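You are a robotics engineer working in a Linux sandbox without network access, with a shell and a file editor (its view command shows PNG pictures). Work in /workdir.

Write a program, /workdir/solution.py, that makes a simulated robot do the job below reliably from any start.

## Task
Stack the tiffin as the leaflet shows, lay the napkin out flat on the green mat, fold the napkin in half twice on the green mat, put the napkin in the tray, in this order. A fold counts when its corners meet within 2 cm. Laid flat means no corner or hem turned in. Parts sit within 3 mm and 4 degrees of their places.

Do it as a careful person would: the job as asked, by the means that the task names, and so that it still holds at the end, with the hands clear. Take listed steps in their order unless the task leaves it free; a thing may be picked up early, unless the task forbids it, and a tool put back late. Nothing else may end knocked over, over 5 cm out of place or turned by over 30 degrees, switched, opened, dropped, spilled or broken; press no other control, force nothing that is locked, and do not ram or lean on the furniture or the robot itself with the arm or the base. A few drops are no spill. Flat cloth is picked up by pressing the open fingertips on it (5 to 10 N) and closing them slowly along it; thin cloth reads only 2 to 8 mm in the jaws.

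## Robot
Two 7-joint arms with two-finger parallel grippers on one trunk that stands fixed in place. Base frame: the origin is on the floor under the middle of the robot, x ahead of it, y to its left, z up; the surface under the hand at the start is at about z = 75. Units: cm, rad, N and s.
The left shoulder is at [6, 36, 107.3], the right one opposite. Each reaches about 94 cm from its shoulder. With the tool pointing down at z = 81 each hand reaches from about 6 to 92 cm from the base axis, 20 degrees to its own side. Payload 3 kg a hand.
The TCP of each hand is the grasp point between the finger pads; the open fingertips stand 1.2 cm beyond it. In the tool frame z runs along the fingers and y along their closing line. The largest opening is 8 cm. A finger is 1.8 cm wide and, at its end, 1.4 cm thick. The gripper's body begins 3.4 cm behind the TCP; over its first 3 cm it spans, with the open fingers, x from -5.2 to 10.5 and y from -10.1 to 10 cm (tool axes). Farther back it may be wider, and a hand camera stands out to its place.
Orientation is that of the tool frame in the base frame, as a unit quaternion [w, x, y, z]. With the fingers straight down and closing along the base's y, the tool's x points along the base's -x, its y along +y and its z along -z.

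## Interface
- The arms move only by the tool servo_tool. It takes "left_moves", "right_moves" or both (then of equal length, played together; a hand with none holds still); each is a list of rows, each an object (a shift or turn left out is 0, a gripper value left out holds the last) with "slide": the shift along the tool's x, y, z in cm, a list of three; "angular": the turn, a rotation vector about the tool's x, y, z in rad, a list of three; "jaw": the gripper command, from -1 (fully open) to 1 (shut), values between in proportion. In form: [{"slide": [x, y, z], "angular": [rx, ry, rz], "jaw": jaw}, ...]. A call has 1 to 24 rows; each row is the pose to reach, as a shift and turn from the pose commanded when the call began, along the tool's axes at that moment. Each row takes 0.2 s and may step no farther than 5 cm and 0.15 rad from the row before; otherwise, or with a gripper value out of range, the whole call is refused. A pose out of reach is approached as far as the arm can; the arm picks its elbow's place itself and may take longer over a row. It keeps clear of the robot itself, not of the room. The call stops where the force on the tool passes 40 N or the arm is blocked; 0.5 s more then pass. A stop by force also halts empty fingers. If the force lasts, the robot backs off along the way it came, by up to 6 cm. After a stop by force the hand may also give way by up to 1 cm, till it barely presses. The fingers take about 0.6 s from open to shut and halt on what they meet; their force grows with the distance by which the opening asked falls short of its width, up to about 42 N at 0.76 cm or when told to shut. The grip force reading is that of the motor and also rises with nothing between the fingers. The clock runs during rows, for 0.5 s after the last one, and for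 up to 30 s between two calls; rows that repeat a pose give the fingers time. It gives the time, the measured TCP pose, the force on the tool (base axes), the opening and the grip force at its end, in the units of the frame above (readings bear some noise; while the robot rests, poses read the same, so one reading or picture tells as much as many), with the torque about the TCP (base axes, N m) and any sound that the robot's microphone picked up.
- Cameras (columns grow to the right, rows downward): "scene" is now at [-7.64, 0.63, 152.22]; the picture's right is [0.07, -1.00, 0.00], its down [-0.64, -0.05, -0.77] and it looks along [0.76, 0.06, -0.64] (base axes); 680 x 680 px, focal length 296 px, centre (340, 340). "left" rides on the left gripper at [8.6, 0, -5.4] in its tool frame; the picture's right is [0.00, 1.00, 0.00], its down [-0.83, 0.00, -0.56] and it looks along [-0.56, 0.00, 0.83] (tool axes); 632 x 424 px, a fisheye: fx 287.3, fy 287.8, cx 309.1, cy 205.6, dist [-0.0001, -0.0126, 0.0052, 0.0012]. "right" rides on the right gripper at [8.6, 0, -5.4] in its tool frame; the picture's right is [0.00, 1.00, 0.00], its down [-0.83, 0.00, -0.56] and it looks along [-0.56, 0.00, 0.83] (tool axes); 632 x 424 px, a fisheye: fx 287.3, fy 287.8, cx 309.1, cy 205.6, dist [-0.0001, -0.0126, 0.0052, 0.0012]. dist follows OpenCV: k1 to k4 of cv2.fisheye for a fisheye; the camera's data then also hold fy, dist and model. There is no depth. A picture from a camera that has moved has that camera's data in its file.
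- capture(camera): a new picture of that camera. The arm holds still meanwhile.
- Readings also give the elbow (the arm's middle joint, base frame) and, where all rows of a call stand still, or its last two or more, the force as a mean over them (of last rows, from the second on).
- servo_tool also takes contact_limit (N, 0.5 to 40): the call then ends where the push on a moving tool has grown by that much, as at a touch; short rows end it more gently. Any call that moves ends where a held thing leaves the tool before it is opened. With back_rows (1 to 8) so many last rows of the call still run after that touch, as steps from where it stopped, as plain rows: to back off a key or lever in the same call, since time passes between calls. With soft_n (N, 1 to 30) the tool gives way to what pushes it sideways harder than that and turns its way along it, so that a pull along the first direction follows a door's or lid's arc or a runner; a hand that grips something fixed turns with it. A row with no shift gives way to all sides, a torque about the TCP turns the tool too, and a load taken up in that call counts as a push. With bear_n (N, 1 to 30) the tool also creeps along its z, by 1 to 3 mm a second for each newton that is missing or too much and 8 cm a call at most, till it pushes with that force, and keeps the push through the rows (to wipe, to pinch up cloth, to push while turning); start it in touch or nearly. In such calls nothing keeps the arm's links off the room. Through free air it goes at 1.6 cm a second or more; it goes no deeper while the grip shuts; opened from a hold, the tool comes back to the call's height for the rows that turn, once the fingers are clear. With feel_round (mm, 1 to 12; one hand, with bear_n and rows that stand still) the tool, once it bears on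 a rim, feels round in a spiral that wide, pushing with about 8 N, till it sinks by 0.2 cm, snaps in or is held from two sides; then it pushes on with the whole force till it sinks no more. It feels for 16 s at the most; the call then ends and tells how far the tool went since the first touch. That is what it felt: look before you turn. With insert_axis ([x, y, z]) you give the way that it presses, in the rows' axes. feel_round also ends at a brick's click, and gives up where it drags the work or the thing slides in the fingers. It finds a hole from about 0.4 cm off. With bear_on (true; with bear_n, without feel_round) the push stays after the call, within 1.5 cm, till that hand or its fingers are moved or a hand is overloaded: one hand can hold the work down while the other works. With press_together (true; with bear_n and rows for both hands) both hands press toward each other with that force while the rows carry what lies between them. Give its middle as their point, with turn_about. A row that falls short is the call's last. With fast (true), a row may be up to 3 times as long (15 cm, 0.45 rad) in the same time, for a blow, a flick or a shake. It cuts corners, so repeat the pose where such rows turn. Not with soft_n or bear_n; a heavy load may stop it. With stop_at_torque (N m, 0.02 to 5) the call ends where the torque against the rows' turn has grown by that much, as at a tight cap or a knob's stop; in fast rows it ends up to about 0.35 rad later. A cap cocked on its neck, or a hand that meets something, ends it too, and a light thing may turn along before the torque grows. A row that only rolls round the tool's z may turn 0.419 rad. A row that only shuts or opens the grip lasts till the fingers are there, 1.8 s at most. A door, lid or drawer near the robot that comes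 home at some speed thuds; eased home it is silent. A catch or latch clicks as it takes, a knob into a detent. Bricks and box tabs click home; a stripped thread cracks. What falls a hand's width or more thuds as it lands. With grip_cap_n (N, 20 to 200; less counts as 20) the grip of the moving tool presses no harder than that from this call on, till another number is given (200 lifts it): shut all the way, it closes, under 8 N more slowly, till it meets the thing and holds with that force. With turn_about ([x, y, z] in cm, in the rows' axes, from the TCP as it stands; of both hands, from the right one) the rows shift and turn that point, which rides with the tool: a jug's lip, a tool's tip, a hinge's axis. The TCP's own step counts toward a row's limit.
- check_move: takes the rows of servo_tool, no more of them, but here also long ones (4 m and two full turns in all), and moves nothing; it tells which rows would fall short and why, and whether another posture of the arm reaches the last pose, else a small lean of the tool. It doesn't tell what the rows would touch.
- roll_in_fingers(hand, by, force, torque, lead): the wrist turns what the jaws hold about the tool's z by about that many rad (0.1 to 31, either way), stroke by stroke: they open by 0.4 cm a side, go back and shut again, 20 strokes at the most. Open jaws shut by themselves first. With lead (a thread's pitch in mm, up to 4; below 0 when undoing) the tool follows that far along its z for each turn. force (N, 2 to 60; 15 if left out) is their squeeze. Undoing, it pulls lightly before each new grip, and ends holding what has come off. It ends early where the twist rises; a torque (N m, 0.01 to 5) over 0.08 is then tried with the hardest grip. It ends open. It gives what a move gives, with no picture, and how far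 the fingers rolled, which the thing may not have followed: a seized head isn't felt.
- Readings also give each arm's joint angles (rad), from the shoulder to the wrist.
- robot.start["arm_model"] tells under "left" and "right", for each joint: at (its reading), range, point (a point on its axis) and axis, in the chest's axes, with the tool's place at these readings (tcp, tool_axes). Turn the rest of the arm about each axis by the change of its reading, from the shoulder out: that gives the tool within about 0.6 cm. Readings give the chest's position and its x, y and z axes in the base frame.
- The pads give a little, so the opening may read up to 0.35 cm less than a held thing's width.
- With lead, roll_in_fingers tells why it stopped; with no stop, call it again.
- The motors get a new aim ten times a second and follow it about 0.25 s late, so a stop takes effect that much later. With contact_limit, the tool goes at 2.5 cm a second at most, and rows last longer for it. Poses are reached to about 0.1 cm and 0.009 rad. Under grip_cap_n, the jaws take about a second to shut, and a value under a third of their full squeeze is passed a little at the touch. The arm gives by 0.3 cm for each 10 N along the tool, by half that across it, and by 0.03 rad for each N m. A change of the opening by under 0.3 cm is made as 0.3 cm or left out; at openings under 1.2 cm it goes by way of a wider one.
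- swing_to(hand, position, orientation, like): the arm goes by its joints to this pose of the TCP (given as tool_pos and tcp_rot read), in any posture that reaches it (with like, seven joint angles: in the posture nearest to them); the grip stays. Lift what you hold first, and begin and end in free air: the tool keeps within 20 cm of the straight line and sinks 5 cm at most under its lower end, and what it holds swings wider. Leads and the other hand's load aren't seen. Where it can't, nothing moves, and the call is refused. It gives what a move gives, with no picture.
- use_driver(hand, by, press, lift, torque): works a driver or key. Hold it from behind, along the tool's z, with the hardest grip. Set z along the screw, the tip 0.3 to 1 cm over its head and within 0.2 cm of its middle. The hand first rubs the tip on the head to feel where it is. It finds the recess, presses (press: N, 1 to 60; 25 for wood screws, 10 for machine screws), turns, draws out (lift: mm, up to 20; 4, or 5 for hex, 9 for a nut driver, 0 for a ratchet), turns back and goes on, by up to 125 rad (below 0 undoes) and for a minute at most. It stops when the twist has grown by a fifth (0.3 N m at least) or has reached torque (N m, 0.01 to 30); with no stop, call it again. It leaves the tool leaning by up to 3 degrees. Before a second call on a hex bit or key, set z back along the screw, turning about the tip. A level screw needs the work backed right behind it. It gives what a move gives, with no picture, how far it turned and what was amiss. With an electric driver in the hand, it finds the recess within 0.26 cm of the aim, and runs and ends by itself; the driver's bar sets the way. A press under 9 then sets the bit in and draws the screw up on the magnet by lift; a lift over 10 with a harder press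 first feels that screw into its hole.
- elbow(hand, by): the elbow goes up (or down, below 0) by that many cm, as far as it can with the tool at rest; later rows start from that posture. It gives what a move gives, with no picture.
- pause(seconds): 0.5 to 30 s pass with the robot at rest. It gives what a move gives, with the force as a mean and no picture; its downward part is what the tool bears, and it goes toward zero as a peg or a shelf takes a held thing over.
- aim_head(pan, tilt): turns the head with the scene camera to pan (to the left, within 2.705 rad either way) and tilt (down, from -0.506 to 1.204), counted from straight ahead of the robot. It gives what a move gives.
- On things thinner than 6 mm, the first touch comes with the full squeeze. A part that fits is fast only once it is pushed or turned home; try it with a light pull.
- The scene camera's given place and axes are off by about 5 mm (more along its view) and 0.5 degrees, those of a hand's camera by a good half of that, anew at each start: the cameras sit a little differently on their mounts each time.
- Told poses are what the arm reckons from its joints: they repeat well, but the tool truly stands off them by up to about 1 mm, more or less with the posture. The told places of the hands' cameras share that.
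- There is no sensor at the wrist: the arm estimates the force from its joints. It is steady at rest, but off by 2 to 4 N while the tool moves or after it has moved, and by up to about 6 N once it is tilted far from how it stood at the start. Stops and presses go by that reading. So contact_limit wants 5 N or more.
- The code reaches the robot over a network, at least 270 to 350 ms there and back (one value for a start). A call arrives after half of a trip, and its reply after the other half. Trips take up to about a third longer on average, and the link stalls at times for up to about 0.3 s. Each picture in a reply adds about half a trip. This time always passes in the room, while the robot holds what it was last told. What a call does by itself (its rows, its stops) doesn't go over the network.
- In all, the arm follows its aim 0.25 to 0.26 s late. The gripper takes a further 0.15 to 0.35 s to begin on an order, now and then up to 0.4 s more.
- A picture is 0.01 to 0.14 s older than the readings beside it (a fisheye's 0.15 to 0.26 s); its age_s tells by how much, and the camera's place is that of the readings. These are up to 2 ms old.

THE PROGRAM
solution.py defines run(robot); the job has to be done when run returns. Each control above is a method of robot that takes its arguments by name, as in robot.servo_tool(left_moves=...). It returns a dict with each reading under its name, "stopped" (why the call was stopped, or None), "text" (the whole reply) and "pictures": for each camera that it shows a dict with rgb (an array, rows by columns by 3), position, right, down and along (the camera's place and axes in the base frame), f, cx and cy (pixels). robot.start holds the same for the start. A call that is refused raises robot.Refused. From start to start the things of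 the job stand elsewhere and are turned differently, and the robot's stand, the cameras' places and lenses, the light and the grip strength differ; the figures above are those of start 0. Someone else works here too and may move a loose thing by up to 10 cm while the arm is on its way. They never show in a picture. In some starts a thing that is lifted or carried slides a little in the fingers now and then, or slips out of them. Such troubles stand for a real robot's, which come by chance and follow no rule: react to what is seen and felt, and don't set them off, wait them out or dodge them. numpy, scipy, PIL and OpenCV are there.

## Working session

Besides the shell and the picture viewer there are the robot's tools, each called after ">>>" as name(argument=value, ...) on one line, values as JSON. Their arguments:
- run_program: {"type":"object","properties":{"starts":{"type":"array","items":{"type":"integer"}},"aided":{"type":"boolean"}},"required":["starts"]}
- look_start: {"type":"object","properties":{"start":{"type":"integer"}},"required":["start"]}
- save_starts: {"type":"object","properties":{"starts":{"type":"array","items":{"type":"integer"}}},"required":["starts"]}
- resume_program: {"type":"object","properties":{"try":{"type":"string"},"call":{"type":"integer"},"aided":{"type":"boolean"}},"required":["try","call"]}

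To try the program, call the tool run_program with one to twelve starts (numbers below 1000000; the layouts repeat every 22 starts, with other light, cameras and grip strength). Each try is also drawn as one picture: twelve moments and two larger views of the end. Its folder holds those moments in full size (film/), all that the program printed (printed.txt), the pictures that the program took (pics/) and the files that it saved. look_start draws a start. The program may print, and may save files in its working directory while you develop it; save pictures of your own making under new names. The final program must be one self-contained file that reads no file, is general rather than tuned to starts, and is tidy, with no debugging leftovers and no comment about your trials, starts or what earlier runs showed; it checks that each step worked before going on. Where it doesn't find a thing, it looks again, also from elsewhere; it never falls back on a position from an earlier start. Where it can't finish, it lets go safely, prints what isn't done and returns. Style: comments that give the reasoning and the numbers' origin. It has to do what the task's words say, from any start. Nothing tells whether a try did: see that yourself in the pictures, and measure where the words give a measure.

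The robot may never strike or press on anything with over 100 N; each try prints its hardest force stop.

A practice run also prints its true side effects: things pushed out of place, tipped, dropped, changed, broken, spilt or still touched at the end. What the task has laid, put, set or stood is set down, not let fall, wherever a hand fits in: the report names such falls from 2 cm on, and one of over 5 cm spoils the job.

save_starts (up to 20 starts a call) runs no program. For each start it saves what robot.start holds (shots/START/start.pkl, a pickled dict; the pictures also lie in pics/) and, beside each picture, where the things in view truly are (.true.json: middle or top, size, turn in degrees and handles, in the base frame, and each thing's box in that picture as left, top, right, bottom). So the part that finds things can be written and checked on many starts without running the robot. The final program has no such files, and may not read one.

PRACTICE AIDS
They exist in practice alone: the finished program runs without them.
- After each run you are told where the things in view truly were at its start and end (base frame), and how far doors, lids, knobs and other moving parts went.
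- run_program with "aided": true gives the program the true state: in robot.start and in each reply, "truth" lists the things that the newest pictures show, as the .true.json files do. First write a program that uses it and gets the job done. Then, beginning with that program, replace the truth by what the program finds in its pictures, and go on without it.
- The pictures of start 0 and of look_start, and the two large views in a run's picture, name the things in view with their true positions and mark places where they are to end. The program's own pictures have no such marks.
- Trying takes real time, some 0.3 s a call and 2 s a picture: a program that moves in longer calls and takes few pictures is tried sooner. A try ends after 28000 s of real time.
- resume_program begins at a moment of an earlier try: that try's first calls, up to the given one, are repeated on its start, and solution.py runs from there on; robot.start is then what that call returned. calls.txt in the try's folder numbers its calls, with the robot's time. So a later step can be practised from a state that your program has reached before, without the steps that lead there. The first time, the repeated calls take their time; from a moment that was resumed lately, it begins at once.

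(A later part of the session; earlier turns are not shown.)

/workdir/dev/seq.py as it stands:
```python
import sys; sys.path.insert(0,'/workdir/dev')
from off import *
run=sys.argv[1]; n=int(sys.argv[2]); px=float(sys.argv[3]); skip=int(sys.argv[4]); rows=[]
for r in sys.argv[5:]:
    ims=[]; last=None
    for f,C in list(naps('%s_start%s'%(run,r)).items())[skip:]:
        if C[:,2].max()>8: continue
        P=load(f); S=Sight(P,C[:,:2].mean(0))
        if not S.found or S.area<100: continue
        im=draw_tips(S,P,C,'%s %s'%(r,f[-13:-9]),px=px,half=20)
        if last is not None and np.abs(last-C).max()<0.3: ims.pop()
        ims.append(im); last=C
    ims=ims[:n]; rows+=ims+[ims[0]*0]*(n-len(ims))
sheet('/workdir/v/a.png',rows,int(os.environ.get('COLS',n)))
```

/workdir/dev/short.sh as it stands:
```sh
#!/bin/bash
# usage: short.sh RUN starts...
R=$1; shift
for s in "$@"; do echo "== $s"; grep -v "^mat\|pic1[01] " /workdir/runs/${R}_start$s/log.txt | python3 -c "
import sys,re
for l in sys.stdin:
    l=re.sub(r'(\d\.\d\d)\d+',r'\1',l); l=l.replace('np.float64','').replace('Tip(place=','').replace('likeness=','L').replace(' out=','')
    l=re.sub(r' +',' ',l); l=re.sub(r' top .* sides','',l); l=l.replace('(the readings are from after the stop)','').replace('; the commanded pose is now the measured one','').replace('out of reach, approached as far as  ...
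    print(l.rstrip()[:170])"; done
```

```bash
cd /workdir; cat src/f_sight.py; cat dev/off.py; cat dev/x6.py dev/x7.py dev/dbg.py
```

```text
# ---------------------------------------------------------------- seeing the napkin and the tray

NAPKIN = 27.2       # its side, measured lying flat
PITCH = 2.92        # nine pale stripes, 0.9 wide, run each way this far apart
MARGINS = (1.45, 2.4)       # from the outer stripes' middles to the hems
TRAY = 21.0         # the tray's side, with walls 0.6 thick and 2.8 high round a floor 0.5 thick
TRAY_RIM, TRAY_FLOOR = TABLE + 2.8, TABLE + 0.5


def redness(rgb):
    """About 0.45 on the napkin's checks, and near 0 or below on steel, wood, food and the mat in any light."""
    r, g, b = np.moveaxis(rgb + 6.0, -1, 0)
    return (r - g) / (r + g) - (g - b) / (g + b)


def disc(radius):
    return cv2.getStructuringElement(cv2.MORPH_ELLIPSE, (2 * round(radius) + 1,) * 2)


def edge_in_lane(border, through, out, width=0.9):
    """The farthest point along `out` that the border reaches within a lane through the given point."""
    offsets = border - through
    aside = np.abs(offsets @ across(out))
    return through + out * (offsets[aside <= max(width, aside.min())] @ out).max()


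Tip = collections.namedtuple('Tip', 'place out likeness')


class Sight:
    """The napkin's outline as a picture shows it from above."""

    def __init__(self, picture, centre, z=MAT + 0.15):
        self.plan = plan = Plan(centre, 32.0, 0.125)
        seen = picture.sees(plan.at(z))
        self.red = cv2.GaussianBlur(redness(picture.colours(plan.at(z))) * seen, (0, 0), 0.8)
        checks = self.red[self.red > 0.15]
        level = 0.45 * np.percentile(checks, 75) if len(checks) > 300 else 1.0
        # The pale stripes between the checks are 0.9 wide.
        mask = cv2.morphologyEx((self.red > level).astype(np.uint8), cv2.MORPH_OPEN, disc(1))
        mask = cv2.morphologyEx(mask, cv2.MORPH_CLOSE, disc(1.0 / plan.cell))
        self.border, self.area = plan.outline(mask)
        self.found = self.area > 40
        if self.found:
            self.centre = self.border.mean(0)
            self.whole = plan.read(cv2.erode(seen.astype(np.uint8), disc(4), borderValue=0), self.border).min() > 0.5

    def tips(self):
        """The points that stick out of the outline, as Tip(place, outward direction, likeness to a true corner)."""
        steps = np.linalg.norm(np.diff(self.border, axis=0), axis=1)
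        run = np.r_[0.0, np.cumsum(steps)]
        ring = np.stack([np.interp(np.arange(0, run[-1], 0.2), run, xy) for xy in self.border.T], 1)
        chords = [np.roll(ring, shift, 0) - ring for shift in (-17, 17)]       # 3.4 cm to either side
        bend = np.array([(bearing(behind) - bearing(ahead)) % (2 * PI) for ahead, behind in zip(*chords)])
        tips = []
        for k in np.flatnonzero((bend == ndimage.minimum_filter1d(bend, 21, mode='wrap')) & (bend < 2.4)):
            edges = [np.roll(ring, -k, 0)[way * np.arange(4, 20)] for way in (1, -1)]
            ways = np.array([unit(edge[8:].mean(0) - edge[:8].mean(0)) for edge in edges])
            likeness = 0.0
            if abs(ways[0] @ ways[1]) < 0.6:
                vertex = np.linalg.solve([across(way) for way in ways],
                                         [across(way) @ edge.mean(0) for way, edge in zip(ways, edges)])
                likeness = self.likeness(vertex, ways) if dist(vertex, ring[k]) < 1.2 else 0.0
            tips.append(Tip(ring[k], -unit(chords[0][k] / np.linalg.norm(chords[0][k]) + unit(chords[1][k])), likeness))
        return tips

    def likeness(self, vertex, ways):
        """How well the checks between two edges match those at a corner (a correlation).

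        The stripes are 0.9 wide and 2.92 apart, and the first is centred 1.45 or 2.4 inside a hem.
        A fold's edge seldom runs along the stripes, and more seldom at such a distance.
        """
        steps = np.arange(0.4, 4.6, 0.2)
        patch = self.plan.read(self.red, vertex + steps[:, None, None] * ways[0] + steps[:, None] * ways[1])
        bands = [np.clip(2.5 * np.abs(nearest_turn(steps - first, 0, 2.92)) - 0.6, 0, 1)
                 for first in (1.25, 1.45, 1.65, 2.2, 2.4, 2.6)]
        return max(np.corrcoef(patch.ravel(), np.outer(a, b).ravel())[0, 1] for a in bands for b in bands)


def quadratic(xy):
    x, y = np.moveaxis(xy / 14.0, -1, 0)
    return np.stack([np.ones_like(x), x, y, x * x, x * y, y * y], -1)


class Square:
    """Where the hems of a mostly open napkin would lie with nothing turned in, read from its stripes."""

    def __init__(self, sight):
        self.origin = sight.centre
        inside = cv2.fillPoly(np.zeros(sight.red.shape, np.uint8),
                              [np.round((sight.border - sight.plan.origin) / sight.plan.cell)[:, ::-1].astype(np.int32)], 1)
        depth = (cv2.distanceTransform(inside, cv2.DIST_L2, 5) * sight.plan.cell)[::2, ::2]
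        xy, red, cell = sight.plan.xy[::2, ::2] - self.origin, sight.red[::2, ::2], 2 * sight.plan.cell
        body = depth > 0.4
        pale = (red[body].mean() - red) * body
        spectrum = np.abs(np.fft.fft2(pale * depth, (512, 512)))
        waves = np.stack(np.meshgrid(*[2 * PI * np.fft.fftfreq(512, cell)] * 2, indexing='ij'), -1)
        spectrum[np.abs(np.linalg.norm(waves, axis=-1) * PITCH / (2 * PI) - 1) > 0.15] = 0
        first = waves.reshape(-1, 2)[spectrum.argmax()]
        second = waves.reshape(-1, 2)[(spectrum * (np.abs(waves @ first) < 0.5 * first @ first)).argmax()]
        points, models, follows = xy[body], [], True
        for wave in (first, second):
            beat = ndimage.gaussian_filter(pale * np.exp(-1j * xy @ wave), 1.5 / cell)[body]
            model, miss = self.follow(points, beat)
            model[1:3] += wave * 14.0
            models.append(model * PITCH / (2 * PI))
            follows &= np.abs(miss) < 0.7
        self.fit = follows.mean()
        # Where the stripes break off short of the outline, that is a flap's fold and no hem.
        trust = 0.3 + follows[spatial.cKDTree(points).query(sight.border - self.origin)[1]]
        border = quadratic(sight.border - self.origin) @ np.transpose(models)
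        low = np.array([self.first_hem(run, trust + 0.2 * (sight.border[:, 0] < self.origin[0])) for run in border.T])
        self.back = np.linalg.lstsq(quadratic(quadratic(points) @ np.transpose(models) - low - NAPKIN / 2), points, rcond=None)[0]
        self.excess = np.abs(border - low - NAPKIN / 2).max() - NAPKIN / 2
        ring = np.array([(-1, -1), (1, -1), (1, 1), (-1, 1)]) * NAPKIN / 2
        if np.linalg.det(self.back[1:3]) < 0:
            ring = ring[::-1]
        # Side 0 faces the robot, then come the right, the far and the left side; side k runs from corner k to k + 1.
        self.ring = np.roll(ring, -np.argmin(self.place(ring + np.roll(ring, -1, 0))[:, 0]), 0)
        self.corners = self.place(self.ring)
        self.centre = self.corners.mean(0)
        self.hems = np.array([self.on_side(k, share) for k in range(4) for share in np.arange(0, 1, 1 / 14)])
        offsets = self.hems[:, None] - sight.border
        self.feet = sight.border[np.linalg.norm(offsets, axis=-1).argmin(1)]
        self.gaps = np.linalg.norm(self.hems - self.feet, axis=1) * (sight.plan.read(inside, self.hems) < 0.5)

    @staticmethod
    def follow(points, beat):
        """The stripes' phase as a quadratic, grown from the middle outwards; and what it misses by."""
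        terms, radius = quadratic(points), np.linalg.norm(points, axis=1)
        model = np.r_[np.angle(beat[radius < 3].sum()), np.zeros(5)]
        stiffness = np.diag([0, 0.01, 0.01, 0.3, 0.3, 0.3]) * np.abs(beat).mean() * 50
        for reach in np.repeat([4, 6, 8, 10, 12, 15, 20], 3):
            miss = np.angle(beat * np.exp(-1j * terms @ model))
            weights = np.abs(beat) * np.exp(-(miss / 0.7) ** 2) * (radius < reach)
            model += np.linalg.solve(terms.T * weights @ terms + stiffness + 1e-9 * np.eye(6), terms.T @ (weights * miss) - stiffness @ model)
        return model, miss

    @staticmethod
    def first_hem(run, weights):
        """Of the places that the stripes allow for the hems, that which most of the outline keeps to."""
        def merit(low):
            beyond = np.abs(run - low - NAPKIN / 2) - NAPKIN / 2
            return weights @ (np.exp(-(beyond / 0.45) ** 2) - 2.0 * (beyond > 0.8))

        return max((PITCH * n - margin for n in range(-9, 1) for margin in MARGINS), key=merit)

    def place(self, uv):
        return self.origin + quadratic(np.asarray(uv, float)) @ self.back

    def on_side(self, k, share):
        return self.place(self.ring[k] + (self.ring[(k + 1) % 4] - self.ring[k]) * share)


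class Quad:
    """Four straight sides fitted to an outline.

    Side 0 faces the robot, then come the right, the far and the left side; side k runs from corner k to k + 1.
    """

    def __init__(self, border):
        self.border = border
        centre, turn, size = bounding_box(border)
        self.out, reach = [], []
        for k in range(4):
            out = heading(turn + PI + k * PI / 2)
            lanes = np.linspace(-0.35, 0.35, 15) * size[(k + 1) % 2]
            edge = np.array([edge_in_lane(border, centre + across(out) * lane, out, 0.3) for lane in lanes])
            slopes = [(b - a) @ out / ((b - a) @ across(out)) for a, b in itertools.combinations(edge, 2)]
            self.out.append(unit(out - across(out) * np.clip(np.median(slopes), -0.4, 0.4)))
            reach.append(np.median(edge @ self.out[k]))
        self.corners = np.array([np.linalg.solve([self.out[k - 1], self.out[k]], [reach[k - 1], reach[k]])
                                 for k in range(4)])
        self.centre = self.corners.mean(0)
        self.lengths = np.linalg.norm(np.roll(self.corners, -1, 0) - self.corners, axis=1)
        self.gaps = np.linalg.norm(border - self.corners[:, None], axis=-1).min(1)      # corners turned in
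        self.excess = (border @ np.transpose(self.out) - reach).max()                   # flaps sticking out

    def on_side(self, k, share):
        return self.corners[k] + (self.corners[(k + 1) % 4] - self.corners[k]) * share


def find_tray(picture, centre):
    """(middle, turn) of the tray, the one large orange-brown square on the table; or None."""
    plan = Plan(centre, 32.0, 0.2)
    rgb = cv2.GaussianBlur(picture.colours(plan.at(TRAY_RIM)), (0, 0), 1.0) + 6.0
    wood = (rgb[..., 0] > 1.4 * rgb[..., 2]) & (rgb[..., 0] > 1.1 * rgb[..., 1]) & (redness(rgb) < 0.15)
    border, area = plan.outline(ndimage.binary_opening(wood & picture.sees(plan.at(TRAY_RIM)), iterations=2))
    if area < 100:
        return None
    middle, turn, size = bounding_box(border)
    return (middle, turn) if np.abs(size - TRAY).max() < 1.8 else None
"""offline helpers: load the program's parts and saved pictures"""
import glob, json, sys, os
_src = ''.join(open(f).read() for f in sorted(glob.glob('/workdir/src/*.py')))
exec(compile(_src, 'src', 'exec'))
np.set_printoptions(suppress=True, linewidth=200, precision=2)
def load(path, opening=8.0, mount=np.zeros(6)):
    path = path.replace('.png', '')
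    d = json.load(open(path + '.json'))
    for k in ('position', 'right', 'down', 'along', 'dist'): d[k] = np.array(d[k], float)
    d['rgb'] = cv2.imread(path + '.png')[:, :, ::-1].copy()
    C = np.array([d['right'], d['down'], d['along']]).T
    c, s = math.cos(CAMERA_TILT), math.sin(CAMERA_TILT)
    L = np.array([[0, 1, 0], [-c, 0, -s], [-s, 0, c]]).T
    R = C @ L.T
    q = Rotation.from_matrix(R).as_quat()
    p = pose_from(d['position'] - R @ CAMERA, [q[3], *q[:3]], 0)
    P = Picture(d, p, opening, mount); P.path = path
    return P
def things(start):
    o = {}
    for f in ('scene', 'left', 'right'):
        for t in json.load(open(f'/workdir/shots/{start % 22}/pics/000_{f}.true.json'))['things']:
            o[t['name']] = np.array(t.get('centre', t.get('top')), float)
    return o
def pics(run, hand=None):
    return [f for f in sorted(glob.glob(f'/workdir/runs/{run}/pics/*_{hand or "*t"}.png')) if not os.path.basename(f).startswith('000')]
def sheet(out, ims, cols):
    h = max(i.shape[0] for i in ims); w = max(i.shape[1] for i in ims)
    W = np.zeros((h * ((len(ims) + cols - 1) // cols), w * cols, 3), np.uint8)
    for k, i in enumerate(ims): W[k // cols * h:k // cols * h + i.shape[0], k % cols * w:k % cols * w + i.shape[1]] = np.clip(i, 0, 255)
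    cv2.imwrite(out, W[:, :, ::-1])
import re
def cal(run):
    L=[load(f) for f in pics(run,'left')[:5]]; R=[load(f) for f in pics(run,'right')[:4]]
    return calibrate({'left':L[1:],'right':R},rough_mat(L[0]))
def truths(run):
    """picture path -> {name: (centre, tilt)} from the log"""
    lines=[l for l in open(f'/workdir/runs/{run}/log.txt') if l.startswith('  pic')]
    return {f:{m[0].strip():(np.array(eval(m[1])),float(m[2])) for m in re.findall(r'([a-z ]+) (\[[^\]]*\]) (\d+)\|',l[6:])} for f,l in zip(pics(run),lines)}
def draw(S, pic, label='', box=None, px=7, marks=()):
    c = S.centre if box is None else np.array(box[:2]); h = 23 if box is None else box[2]
    pl = Plan(c, h, 1 / px); im = np.ascontiguousarray(np.clip(pic.colours(pl.at(MAT + .15)) * 1.15, 0, 255)[::-1, ::-1]).astype(np.uint8); n = im.shape[0] - 1
    uv = lambda p: (int(round(n - (p[1] - pl.origin[1]) * px)), int(round(n - (p[0] - pl.origin[0]) * px)))
    for s in getattr(S, 'sides', []):
        cv2.line(im, uv(s.start + s.out * .5), uv(s.end + s.out * .5), (0, 255, 255) if s.hem > 0.4 else (255, 255, 0) if s.hem > 0.1 else (0, 0, 255), 1)
        if s.length > 9: cv2.putText(im, '%.0f' % s.length, uv((s.start + s.end) / 2 + s.out * 2), 0, 0.35, (255, 255, 255), 1)
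    for m in marks: cv2.circle(im, uv(m), 3, (255, 0, 255), -1)
    cv2.putText(im, '%s A%.0f %s' % (label, S.area, '' if getattr(S, 'whole', 0) else 'cut'), (3, 12), 0, 0.4, (255, 255, 0), 1)
    return im
def naps(run):
    """picture path -> true corners, from x6-style logs"""
    out = {}; fs = pics(run)
    for l in open(f'/workdir/runs/{run}/log.txt'):
        m = re.match(r'  pic(\d+) \w t\d+ (.*?) open', l)
        if m and int(m[1]) <= len(fs): out[fs[int(m[1]) - 1]] = np.array([[float(v) for v in p.split(',')] for p in m[2].split()])
    return out
def draw_tips(S, P, C=None, label='', px=7, half=20):
    c = S.centre; im = draw(S, P, label, box=(c[0], c[1], half), px=px); n = im.shape[0] - 1
    uv = lambda p: (int(round(n - (p[1] - c[1] + half) * px)), int(round(n - (p[0] - c[0] + half) * px)))
    for t in S.tips():
        col = (0, 255, 0) if t.likeness > 0.7 else (255, 255, 0)
        cv2.line(im, uv(t.place), uv(t.place + t.out * 1.5), col, 1); cv2.putText(im, '%d' % (t.likeness * 100), uv(t.place + t.out * 2.5 + (-.5, 1)), 0, 0.4, col, 1)
    if C is not None:
        for p in C: cv2.circle(im, uv(p), 3, (0, 255, 255), 1)
    return im
def draw_square(S, P, C=None, label='', px=7, half=21):
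    Q = Square(S); c = Q.centre; im = draw(S, P, label + ' fit%.2f ex%.1f g%.1f' % (Q.fit, Q.excess, Q.gaps.max()), box=(c[0], c[1], half), px=px); n = im.shape[0] - 1
    uv = lambda p: (int(round(n - (p[1] - c[1] + half) * px)), int(round(n - (p[0] - c[0] + half) * px)))
    for h, f, g in zip(Q.hems, Q.feet, Q.gaps):
        cv2.circle(im, uv(h), 1, (255, 255, 0) if g > 0.8 else (0, 0, 255), -1)
    if C is not None:
        for p in C: cv2.circle(im, uv(p), 3, (0, 255, 255), 1)
    return im
print = log
VARIANT = 0
NPIC = [0]
def picture(self, hand):
    r = self.arms.robot.capture(camera=hand); NPIC[0] += 1
    t = truth(r, 'napkin')
    if t and self.mat is not None:
        c = np.array(t['own_corners'])
        log('  pic%d' % NPIC[0], hand[0], 't%d' % self.arms.reply['time_s'], ' '.join('%.1f,%.1f,%.1f' % (p[0], p[1], p[2] - 75.2) for p in c), 'open', t['lies_open'], 'top %.1f' % (t['top_z'] - 75.2), 'sides', np.round(np.linalg.norm(c - np.roll(c, -1, 0), axis=1), 1), 'max %.1f' % np.linalg.norm(c[:, None] - c, axis=-1).max())
    return Picture(r['pictures'][hand], self.arms.at[hand], self.arms.width(hand), self.mounts[hand])
Cell.picture = picture
def traced(cls, name):
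    f = getattr(cls, name)
    def g(self, *a, **k):
        if cls is Napkin: log('>', name)
        r = f(self, *a, **k)
        if cls is not Napkin: log('   .', name, r, [round(self.arms.width(h), 2) for h in HANDS])
        return r
    setattr(cls, name, g)
for n in ('open_up', 'lay_out', 'fold_across', 'fold_along', 'put_in_tray'): traced(Napkin, n)
for n in ('gather', 'lay'): traced(Fingers, n)
def fake_tiffin(cell):
    t = Tiffin(cell); t.axis = cell.mat[:2] + (-8.5, 24.5); t.bail = 0.0; t.count = 4; t.note_obstacles()
def main(robot):
    cell = Cell(robot)
    cell.survey()
    log('mat', cell.mat)
    fake_tiffin(cell)
    n = Napkin(cell)
    n.find_tray()
    flat = n.spread()
    strip = n.fold_across(flat)
    quarter = strip and n.fold_along(strip)
    quarter and n.put_in_tray(quarter)
import os, re
LIMIT = 215
SHAKE = False
_look = Napkin.look
def look(self, *a, **k):
    s = _look(self, *a, **k)
    if self.arms.reply['time_s'] > LIMIT: raise GiveUp('time')
    return s
Napkin.look = look
_ou = Napkin.open_up
def open_up(self, sight):
    if self.arms.reply['time_s'] > LIMIT - 75: raise GiveUp('time')
    return _ou(self, sight)
Napkin.open_up = open_up
def quick(robot):
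    """the cell from the truth, without the survey"""
    global START, SHAKE
    m = re.search(r'start(\d+)', os.getcwd()); START = int(m[1]) if m else 0
    SHAKE = START % 2 == 1
    cell = Cell(robot)
    dy = {1: -10, 19: 20, **{k: 10 for k in (6, 7, 9, 11, 12, 16, 18, 20)}}.get(START % 22, 0)
    cell.mat = np.array([66.55, 2.5 + dy, 0.0, 32.4, 34.8])
    leaflet = box_points((0, 0), (-23, 23), (0, 27), count=(1, 24, 14))
    leaflet[:, 0] = cell.mat[3] / 2 + 0.4 + 0.6 * leaflet[:, 2]
    cell.obstacles['leaflet'] = leaflet + lifted(cell.mat[:2], TABLE)
    fake_tiffin(cell)
    n = Napkin(cell)
    return cell, n
def main(robot):
    cell, n = quick(robot)
    n.find_tray()
    n.spread()
    log('FLAT', cell.arms.reply['time_s'])


# ======== dev only
np.set_printoptions(suppress=True, linewidth=200)
def _r(x):
    if isinstance(x, (np.ndarray, np.floating, float)): return np.round(x, 2)
    if isinstance(x, dict): return {k: _r(v) for k, v in x.items()}
    if isinstance(x, (tuple, list)): return '(' + ' '.join(str(_r(v)) for v in x) + ')'
    return x
def run(robot):
    import traceback
    try:
        main(robot)
    except GiveUp as e:
        log('GIVEUP', e)
    except Exception:
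        log('CRASH', traceback.format_exc()[-900:])
def log(*a):
    with open('log.txt', 'a') as f:
        f.write(' '.join(str(_r(x)) for x in a).replace('array', '') + '\n')

_note = Arms.note
def note(self, r):
    extra = [l for l in r['text'].split('\n') if not l.startswith(('left_', 'right_', 'time_s', 'chest', 'head', 'taken', 'left joints', 'right joints', 'truth', 'stops so far'))]
    if extra and r.get('stopped') is not None and 'changed by as much' not in r['stopped'] or (extra and not r.get('stopped') and hasattr(self, 'reply')):
        log('   !!', r.get('time_s'), str(extra)[:300])
    return _note(self, r)
Arms.note = note

def truth(r, name, key='centre'):
    for t in r.get('truth', []):
        if t['name'] == name and key in t:
            return t

def nap(a, cam, tag=''):
    r = a.robot.capture(camera=cam)
    t = truth(r, 'napkin')
    if t:
        c = np.array(t['own_corners'])
        log('   NAP', tag, t['own_corners'], 'open', t['lies_open'], 'top', t['top_z'], 'sides', np.round(np.linalg.norm(c - np.roll(c, -1, 0), axis=1), 1))
        return c
    log('   NAP', tag, 'not seen')

def say(a, tag, hands=HANDS):
    r = a.reply
    for h in hands:
        log(tag, h, 't', r['time_s'], a.at[h], 'F', r[h + '_wrist_force'], 'w', r[h + '_gripper_width'], 'q7', r[h + '_joint angles'][6], (r['stopped'] or '')[:20])
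```

```bash
cd /workdir; cat src/a_core.py src/d_cell.py
```

```text
"""Stack the tiffin, lay the napkin flat on the mat, fold it twice and put it in the tray.

Units are cm, rad and N, in the base frame. A hand's pose is [x, y, z, yaw, tx, ty]: the TCP, the turn
about the vertical (0: closing along y, camera towards the robot) and the lean of the fingers towards
(tx, ty). Yaw is not wrapped, so that a turn always goes the way that the wrist can follow.
"""
import collections
import itertools
import math

import cv2
import numpy as np
from scipy import ndimage, optimize, spatial
from scipy.spatial.transform import Rotation

PI = math.pi
HANDS = ('left', 'right')
OTHER = {'left': 'right', 'right': 'left'}
SIDE = {'left': 1.0, 'right': -1.0}
SHOULDER = {'left': np.array([6.0, 36.0, 107.3]), 'right': np.array([6.0, -36.0, 107.3])}
TABLE = 75.0    # given with the task
MAT = 75.2      # the mat is 2 mm thick
TIP = 1.35      # the TCP stands this high over a surface when the fingertips touch it


class GiveUp(Exception):
    """A step cannot be finished."""


# ---------------------------------------------------------------- geometry

def unit(v):
    v = np.asarray(v, float)
    return v / (np.linalg.norm(v) + 1e-12)


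def heading(angle):
    return np.array([math.cos(angle), math.sin(angle)])


def bearing(v):
    return math.atan2(v[1], v[0])


def across(v):
    """v turned a quarter to the left."""
    return np.array([-v[1], v[0]])


def dist(a, b):
    return float(np.linalg.norm(np.asarray(a, float) - b))


def nearest_turn(angle, to, period=2 * PI):
    return to + (angle - to + period / 2) % period - period / 2


def pose(xy, z, yaw=0.0, lean=(0.0, 0.0)):
    return np.array([xy[0], xy[1], z, yaw, lean[0], lean[1]], float)


def shifted(p, xy=(0.0, 0.0), z=None):
    """The pose moved sideways by xy and, if given, to the height z."""
    return pose(p[:2] + xy, p[2] if z is None else z, p[3], p[4:])


def tool_axes(p):
    turn = Rotation.from_rotvec([p[5], -p[4], 0.0]) * Rotation.from_rotvec([0.0, 0.0, p[3]])
    return turn.as_matrix() * [-1.0, 1.0, -1.0]


def pose_from(position, quaternion, yaw_near):
    axes = Rotation.from_quat([*quaternion[1:], quaternion[0]]).as_matrix()
    lean = unit(axes[:2, 2]) * math.acos(np.clip(-axes[2, 2], -1, 1))
    upright = Rotation.from_rotvec([-lean[1], lean[0], 0.0]).as_matrix() @ axes
    return pose(position, position[2], nearest_turn(bearing(-upright[:2, 0]), yaw_near), lean)


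# ---------------------------------------------------------------- motion

class Arms:
    """Moves the hands through poses in the base frame."""

    def __init__(self, robot):
        self.robot = robot
        self.at = {hand: np.zeros(6) for hand in HANDS}
        self.shut = {hand: False for hand in HANDS}
        self.note(robot.start)

    def note(self, reply):
        self.reply = reply
        for hand in HANDS:
            self.at[hand] = pose_from(reply[hand + '_tool_pos'], reply[hand + '_tcp_rot'], self.at[hand][3])
        return reply

    def width(self, hand):
        return self.reply[hand + '_gripper_width']

    def holds(self, hand):
        """Shut on nothing the jaws read 0; cloth or a tin's wall keeps them 1.5 mm or more apart."""
        return self.shut[hand] and self.width(hand) > 0.05

    def play(self, rows, **options):
        """Plays {hand: [(pose, opening or None), ...]}. False if a call was stopped."""
        lead_in = self.between([self.at[hand] for hand in rows], [path[0][0] for path in rows.values()], 4.6)[:-1]
        rows = {hand: [(poses[i], None) for poses in lead_in] + list(rows[hand]) for i, hand in enumerate(rows)}
        base = dict(self.at)
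        for first in range(0, len(next(iter(rows.values()))), 24):
            moves = {}
            for hand, path in rows.items():
                axes = tool_axes(base[hand])
                moves[hand + '_moves'] = part = []
                for p, opening in path[first:first + 24]:
                    part.append({'slide': (axes.T @ (p[:3] - base[hand][:3])).tolist(),
                                 'angular': Rotation.from_matrix(axes.T @ tool_axes(p)).as_rotvec().tolist()})
                    if opening is not None:
                        part[-1]['jaw'] = float(np.clip(1 - opening / 4, -1, 1))
                        self.shut[hand] = opening == 0
                base[hand] = self.at[hand] = p
            if self.note(self.robot.servo_tool(**moves, **options))['stopped']:
                return False
        return True

    @staticmethod
    def between(start, end, step):
        """The hands' poses on the way from start to end, in steps that a row can take."""
        start, change = np.array(start), np.array(end) - start
        shift = np.linalg.norm(change[:, :3], axis=1).max()
        turn = (np.abs(change[:, 3]) + np.linalg.norm(change[:, 4:], axis=1)).max()
        count = max(1, math.ceil(shift / step - 1e-6), math.ceil(turn / 0.14 - 1e-6))
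        return [start + change * k / count for k in range(1, count + 1)]

    def move(self, ways, step=4.5, opening=None, **options):
        """Takes the hands through {hand: [pose, ...]}, in rows of up to `step` cm. True if they got there.

        The hands pass their n-th poses together. The last row is drawn out, so that the arm has
        settled when the call ends and its reading can stand for the commanded pose.
        """
        points = [np.array([self.at[hand] for hand in ways])]
        for leg in range(max(len(way) for way in ways.values())):
            points += self.between(points[-1], [way[min(leg, len(way) - 1)] for way in ways.values()], step)
        last = points[-1] - points[-2]
        if np.abs(last[:, :3]).max() > 1.0 or np.abs(last[:, 3:]).max() > 0.04:
            points[-1:] = [points[-1] - last * rest for rest in (0.4, 0.1, 0.0)]
        return self.play({hand: [(p[i], opening) for p in points[1:]] for i, hand in enumerate(ways)}, **options) \
            and all(dist(self.at[hand][:3], way[-1][:3]) < 2.0 for hand, way in ways.items())

    def go(self, hand, *way, **options):
        return self.move({hand: way}, **options)

    def rise(self, hands, z, **options):
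        return self.move({hand: [shifted(self.at[hand], z=max(z, self.at[hand][2]))] for hand in hands}, **options)

    def touch(self, hands, z):
        """Lowers the hands to z at most, 1.5 cm a second, till they meet something. True if they did."""
        return not self.move({hand: [shifted(self.at[hand], z=z)] for hand in hands}, step=0.3, contact_limit=5)

    def jaws(self, hands, *openings, **options):
        return self.play({hand: [(self.at[hand], opening) for opening in openings] for hand in hands}, **options)


# ---------------------------------------------------------------- the robot at its table

OVER = 97.0     # a hand at this height clears the stacked tiffin (90.5), even with a tin (4.6) hanging from it


def hand_boxes(opening):
    """Middles and half sizes of boxes round the fingers, knuckles, body, camera and wrist (tool frame)."""
    y = opening / 2
    spans = np.array([((-1.0, 1.0), (-y - 1.5, y + 1.5), (-1.0, 1.2)),
                      ((-1.3, 1.3), (-y - 3.6, y + 3.6), (-3.4, -1.0)),
                      ((-5.2, 5.2), (-10.1, 10.1), (-13.0, -3.4)),
                      ((5.2, 10.5), (-3.5, 3.5), (-10.0, -3.4)),
                      ((-6.0, 6.0), (-6.0, 6.0), (-30.0, -13.0))])
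    return spans.mean(2), np.ptp(spans, axis=2) / 2


def gap_to(points, p, opening):
    """The least distance from the points to a hand in this pose."""
    middles, halves = hand_boxes(opening)
    beyond = np.abs(((points - p[:3]) @ tool_axes(p))[:, None] - middles) - halves
    return np.linalg.norm(np.maximum(beyond, 0.0), axis=-1).min()


def apart(p, q):
    """Whether hands in these poses keep the 3 cm from each other that the robot asks for."""
    points = np.concatenate([middle + half * box_points(*[(-1, 1)] * 3, count=(5, 9, 3)) for middle, half in zip(*hand_boxes(8))])
    return gap_to(q[:3] + points @ tool_axes(q).T, p, 8) > 3.0


def reaches(hand, p):
    """The arm is not quite straight, and its last joint (-3.65 to 2.08 on the left) is off its stops."""
    return stretch(hand, p) < 70.5 and -3.3 < SIDE[hand] * (p[3] - azimuth(hand, p)) < 1.85


class Cell:
    """Takes pictures, knows what stands where, and keeps the hands clear of it."""

    def __init__(self, robot):
        self.arms = Arms(robot)
        self.mounts = {hand: np.zeros(6) for hand in HANDS}
        self.mat = None
        self.obstacles = {}

    def picture(self, hand):
        data = self.arms.robot.capture(camera=hand)['pictures'][hand]
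        return Picture(data, self.arms.at[hand], self.arms.width(hand), self.mounts[hand])

    def clearance(self, p, opening, ignore=()):
        """The least distance from a hand in this pose to the known things, and from its body to the table."""
        points = np.concatenate([points for name, points in self.obstacles.items() if name not in ignore])
        (middles, halves), up = hand_boxes(opening), tool_axes(p)[2]
        return min(gap_to(points, p, opening), p[2] + (middles @ up - halves @ np.abs(up))[2:].min() - TABLE)

    @staticmethod
    def parked(hand):
        return pose((30.0, 64.0 * SIDE[hand]), 104.0)

    def park(self, hand):
        """Takes the hand out to its side, where a wrist that has flipped over is swung back."""
        arms, goal = self.arms, self.parked(hand)
        if dist(arms.at[hand][:3], goal[:3]) > 1:
            self.fly({hand: goal})
        joints = arms.reply[hand + '_joint angles']
        if abs(joints[4]) > 1.5 or joints[5] < 0 or dist(arms.at[hand][:3], goal[:3]) > 2:
            print('SWING', hand, joints)
            arms.at[hand] = goal
            arms.note(arms.robot.swing_to(hand=hand, position=goal[:3].tolist(), orientation=[0, 0, 1, 0],
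                                          like=[azimuth(hand, goal), 0, 0, 2.2, 0, 1.0, azimuth(hand, goal)]))

    def fly(self, goals, **options):
        """Takes the hands up, across and down to {hand: pose}."""
        arms = self.arms
        if 'opening' in options and min(arms.at[hand][2] for hand in goals) < TABLE + 8:
            arms.rise(goals, TABLE + 9)     # the fingers move only clear of things
        return arms.move({hand: [shifted(p, z=max(p[2], OVER)) for p in (arms.at[hand], goal)] + [goal]
                          for hand, goal in goals.items()}, **options)

    def travel(self, hand, goal, **options):
        """Takes one hand to the goal. The other gets out of the way first, unless it holds something."""
        if not self.arms.holds(OTHER[hand]):
            self.park(OTHER[hand])
        return self.fly({hand: goal}, **options)

    def look(self, hand, target, height=30.0, turn=0.0, back=9.0):
        self.travel(hand, view_pose(hand, np.asarray(target, float), height, turn, back), opening=8)
        return self.picture(hand)

    def survey(self):
        """Finds the mat and, by its edges seen from several sides, how the hands' cameras are mounted."""
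        for hand, y in (('left', 8), ('right', -25), ('left', 40), ('right', 0)):
            mat = rough_mat(self.look(hand, (64, y), 38, back=14))
            if mat is None:
                continue
            views = {hand: self.mat_views(hand, mat) for hand in (hand, OTHER[hand])}
            self.mat, self.mounts, quality = calibrate(views, mat)
            if quality > 0.7:
                break
        else:
            raise GiveUp('the green mat is not to be seen')
        # The leaflet stands right behind the mat, is up to 4 cm wider on a side and leans back 0.6 cm a cm.
        leaflet = box_points((0, 0), (-23, 23), (0, 27), count=(1, 24, 14))
        leaflet[:, 0] = self.mat[3] / 2 + 0.4 + 0.6 * leaflet[:, 2]
        self.obstacles['leaflet'] = turned(leaflet, self.mat[2]) + lifted(self.mat[:2], TABLE)

    def mat_views(self, hand, mat):
        """Two views from above and two from close by: only near and far together tell a shift from a turn."""
        pictures = [self.look(hand, mat[:2], turn=turn) for turn in (-SIDE[hand], SIDE[hand])]
        near_edge = mat[:2] - heading(mat[2]) * (mat[3] / 2 - 1)
        for turn in (0.8, -0.8):
            low = pose(near_edge, MAT + 5, mat[2] + turn)
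            if len(pictures) == 2:
                self.travel(hand, low)
            else:
                self.arms.go(hand, low)
            pictures.append(self.picture(hand))
        return pictures
```

```bash
cd /workdir; rm -f v/a.png; python3 dev/seq.py 053 6 6.5 1 0 1 2 3 4 ; dev/short.sh 053 0 1 3
```

```text
== 0
 pic1 r t5 83.0,-24.0,0.1 88.5,-30.8,-0.1 91.6,-40.3,-0.1 76.8,-33.1,-0.1 open 0.26 [ 8.7 10. 16.5 11. ] max 18.4
 pic2 r t8 83.0,-24.0,0.1 88.5,-30.8,-0.1 91.6,-40.3,-0.1 76.8,-33.1,-0.1 open 0.26 [ 8.7 10. 16.5 11. ] max 18.4
> open_up
tip right ([ 83.04 -24.26] [-0.79 0.61] 0.77)
 . gather True (8.0 0.22)
 pic3 l t39 45.8,-10.8,4.1 51.2,-1.5,0.0 62.1,6.6,0.1 55.6,-3.7,1.8 open 0.37 [11.5 13.6 12.3 12.3] max 24.2
tips 225.07 ((2.51 0.37) (1.23 0.0) (5.53 0.0) (9.92 0.3) (19.6 0.72) (24.54 0.92) (20.55 0.0))
second ([61.78 6.47] [0.61 0.79] 0.92) [59.69 5.14 76.55 0.81 0. 0. ] 4.19
 . gather True (0.19 0.22)
tight 22.35 27.72 (1.3 -3.5 -1.4) (0.6 2.2 0.7)
 . lay True (0.19 0.22)
 pic4 r t91 78.3,-15.5,3.3 62.6,-7.6,0.4 76.6,14.8,2.4 56.8,-3.3,0.1 open 0.45 [17.8 26.5 26.9 24.9] max 30.4
tips 293.95 ((24.42 0.82) (27.08 0.0) (9.54 0.0) (2.7 0.0))
second ([56.92 -3.38] [-1. 0.03] 0.82) [59.54 -2.75 76.55 0.7 0. 0. ] 4.5
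 . gather True (0.19 0.19)
tight 22.4 23.52 (0.8 -3.7 -0.7) (0.6 1.6 0.2)
 . lay True (0.19 0.19)
 pic5 r t149 45.1,-10.6,0.6 52.8,-3.6,0.1 70.9,13.5,2.2 70.3,-11.5,1.4 open 0.64 [10.4 25. 25. 25.2] max 35.3
square 436.49 0.82 0.07 [9.56 0.86 3.06 8.82] 138.29
iron 0 9.56 [53.68 5.75] [-0.36 0.93]
iron 50 6.68 [63.42 8.12] [-0.43 0.9 ]
 !! 202.0 ['stopped in row 13 (left hand): the force on the tool passed its limit at 40 N ']
iron 47 4.5 [69.8 12.5] [-0.92 0.39]
 pic6 r t213 43.7,-5.6,0.5 52.2,-1.3,0.1 70.1,14.4,1.7 67.3,-7.0,1.3 open 0.53 [ 9.5 23.9 21.6 23.7] max 33.1
square 375.05 0.78 0.29 [12.25 0.59 4.31 11.88] 192.26
> lay_out
lay_out 0 {'left': ([45.92, 6.59]), 'right': ([43.64, -2.92])} 6.83 (4.95 4.08)
GIVEUP time
== 1
 pic1 r t6 83.0,-34.0,0.1 88.5,-40.8,-0.1 91.6,-50.3,-0.1 76.8,-43.1,-0.1 open 0.26 [ 8.7 10. 16.5 11. ] max 18.4
 pic2 r t9 83.0,-34.0,0.1 88.5,-40.8,-0.1 91.6,-50.3,-0.1 76.8,-43.1,-0.1 open 0.26 [ 8.7 10. 16.5 11. ] max 18.4
> open_up
tip right ([ 82.92 -34.26] [-0.81 0.58] 0.78)
 . gather True (8.01 0.22)
 pic3 l t40 51.9,-19.5,4.4 55.9,-13.5,0.1 70.1,-6.8,0.1 58.9,-12.8,0.0 open 0.32 [ 8.4 15.7 12.7 10.6] max 22.6
tips 204.38 ((3.26 0.0) (6.76 0.35) (9.11 0.58) (20.66 0.0) (24.73 0.94) (20.08 0.0) (7.41 0.0))
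second ([69.84 -7.05] [0.72 0.69] 0.94) [67.64 -8.1 76.55 0.61 0. 0. ] 4.18
 . gather True (0.2 0.22)
tight 22.47 25.93 (-1.3 -4.2 1.2) (0.9 3.4 0.3)
 . lay True (0.2 0.22)
 pic4 r t90 77.4,-24.6,4.0 61.3,-14.9,1.6 76.1,3.8,1.5 56.5,-11.7,0.1 open 0.43 [18.9 23.8 25. 24.9] max 28.5
tips 319.55 ((23.85 0.89) (27.59 0.0) (23.65 0.0) (13.66 0.0) (0.48 0.0))
second ([ 56.42 -11.75] [-1. 0.02] 0.89) [ 58.91 -11.07 76.55 0.64 0. 0. ] 4.5
 . gather True (0.2 0.22)
tight 21.64 22.28 (-0.4 -2.6 2.3) (1.1 3.2 1.0)
 . lay True (0.2 0.22)
 pic5 r t149 45.1,-23.3,0.1 50.1,2.5,0.1 70.4,3.2,1.1 70.6,-20.5,1.3 open 0.74 [26.3 20.3 23.7 25.7] max 36.7
square 555.13 0.7 0.15 [4.61 0.68 3.48 6.21] 105.77
 !! 164.7 ['stopped in row 13 (right hand): the force on the tool passed its limit at 40 N ']
iron 47 6.21 [68.55 2.5 ] [-0.9 0.44]
iron 48 5.58 [58.8 -0.25] [0.38 0.92]
iron 0 4.61 [49.55 1.88] [-0.98 0.22]
 pic6 r t208 45.0,-21.1,0.1 48.0,3.9,-0.1 69.1,3.3,1.3 70.2,-20.2,1.3 open 0.74 [25.2 21.2 23.5 25.2] max 34.3
square 553.65 0.63 0.68 [3.07 1.07 3.98 4.92] 94.46
> lay_out
lay_out 0 {'left': ([46.92, 1.24]), 'right': ([ 44.8 , -19.32])} 7.27 (4.65 2.15)
 !! 226.1 ['stopped in row 22 (right hand): the force on the tool passed its limit at 40 N ']
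 . gather False (0.0 0.2)
 !! 234.0 ['stopped in row 5 (right hand): the force on the tool passed its limit at 40 N ']
SWING left (0.96 0.21 -0.36 2.09 0.1 0.84 1.9)
 pic7 r t250 46.6,-19.9,0.0 48.0,3.4,-0.1 69.1,3.3,1.3 70.2,-20.2,1.3 open 0.71 [23.3 21.1 23.5 23.6] max 32.4
GIVEUP time
== 3
 pic1 r t5 83.0,-24.0,0.1 88.5,-30.8,-0.1 91.6,-40.3,-0.1 76.8,-33.1,-0.1 open 0.26 [ 8.7 10. 16.5 11. ] max 18.4
 pic2 r t8 83.0,-24.0,0.1 88.5,-30.8,-0.1 91.6,-40.3,-0.1 76.8,-33.1,-0.1 open 0.26 [ 8.7 10. 16.5 11. ] max 18.4
> open_up
tip right ([ 82.97 -24.33] [-0.8 0.6] 0.77)
 . gather True (8.0 0.24)
 pic3 l t38 46.6,-9.5,5.2 53.4,-4.2,1.9 67.7,-4.2,0.1 52.9,2.4,1.0 open 0.32 [ 9.2 14.4 16.2 14.1] max 22.3
tips 203.85 ((3.45 0.0) (1.72 0.27) (21.28 0.0) (23.23 0.81) (15.43 0.17))
 pic4 r t61 45.0,-8.9,4.8 52.7,-3.8,2.6 67.7,-4.2,0.1 52.9,2.4,0.9 open 0.33 [ 9.5 15.2 16.2 14.3] max 23.7
 pic5 r t64 45.0,-8.9,4.8 52.7,-3.8,2.6 67.7,-4.2,0.1 52.9,2.4,0.9 open 0.33 [ 9.5 15.2 16.2 14.3] max 23.7
> open_up
tip right ([67.04 -4.47] [0.86 0.51] 0.75)
 . gather True (8.0 1.03)
 pic6 l t97 70.5,11.8,0.1 70.3,-8.5,0.1 44.5,-12.2,2.8 67.5,-3.5,0.1 open 0.57 [20.3 26.2 24.7 15.6] max 35.5
tips 412.58 ((2.48 0.47) (25.5 0.26) (34.04 0.54) (32.0 0.51))
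 pic7 r t115 70.5,11.8,0.1 70.3,-8.5,0.1 44.3,-12.6,-0.1 67.5,-3.5,0.1 open 0.59 [20.3 26.3 24.9 15.6] max 35.8
> open_up
tip right ([69.95 10.86] [0.83 0.55] 0.3)
 . gather True (8.0 0.28)
 pic8 l t147 45.1,-10.6,1.2 60.6,-2.6,2.3 72.1,1.7,0.1 55.4,1.5,0.7 open 0.41 [17.5 12.5 16.7 15.9] max 29.7
tips 281.93 ((3.73 0.0) (1.78 0.38) (27.19 0.53) (29.59 0.9) (19.98 0.34))
second ([71.56 1.38] [0.87 0.49] 0.9) [70.69 -2.34 76.55 0.45 0. 0. ] 4.5
 . gather True (0.19 0.25)
tight 27.29 30.02 (0.9 -2.6 -0.9) (-0.4 1.0 -0.1)
 . lay True (0.19 0.24)
 pic9 r t195 71.7,-13.4,0.6 56.7,-4.6,0.1 76.0,14.9,0.2 58.6,1.4,0.1 open 0.45 [17.4 27.4 22. 19.8] max 28.6
tips 289.66 ((25.45 0.95) (30.11 0.0) (28.53 0.0) (16.55 0.0) (9.69 0.64) (3.18 0.69) (20.31 0.0))
second ([56.92 -4.88] [-0.98 -0.18] 0.95) [59.3 -3.9 76.55 0.75 0. 0. ] 4.5
 . gather True (0.19 1.07)
tight 23.32 24.88 (1.2 -5.2 -0.7) (0.0 4.6 -2.3)
 . lay True (0.19 1.05)
GIVEUP time
```

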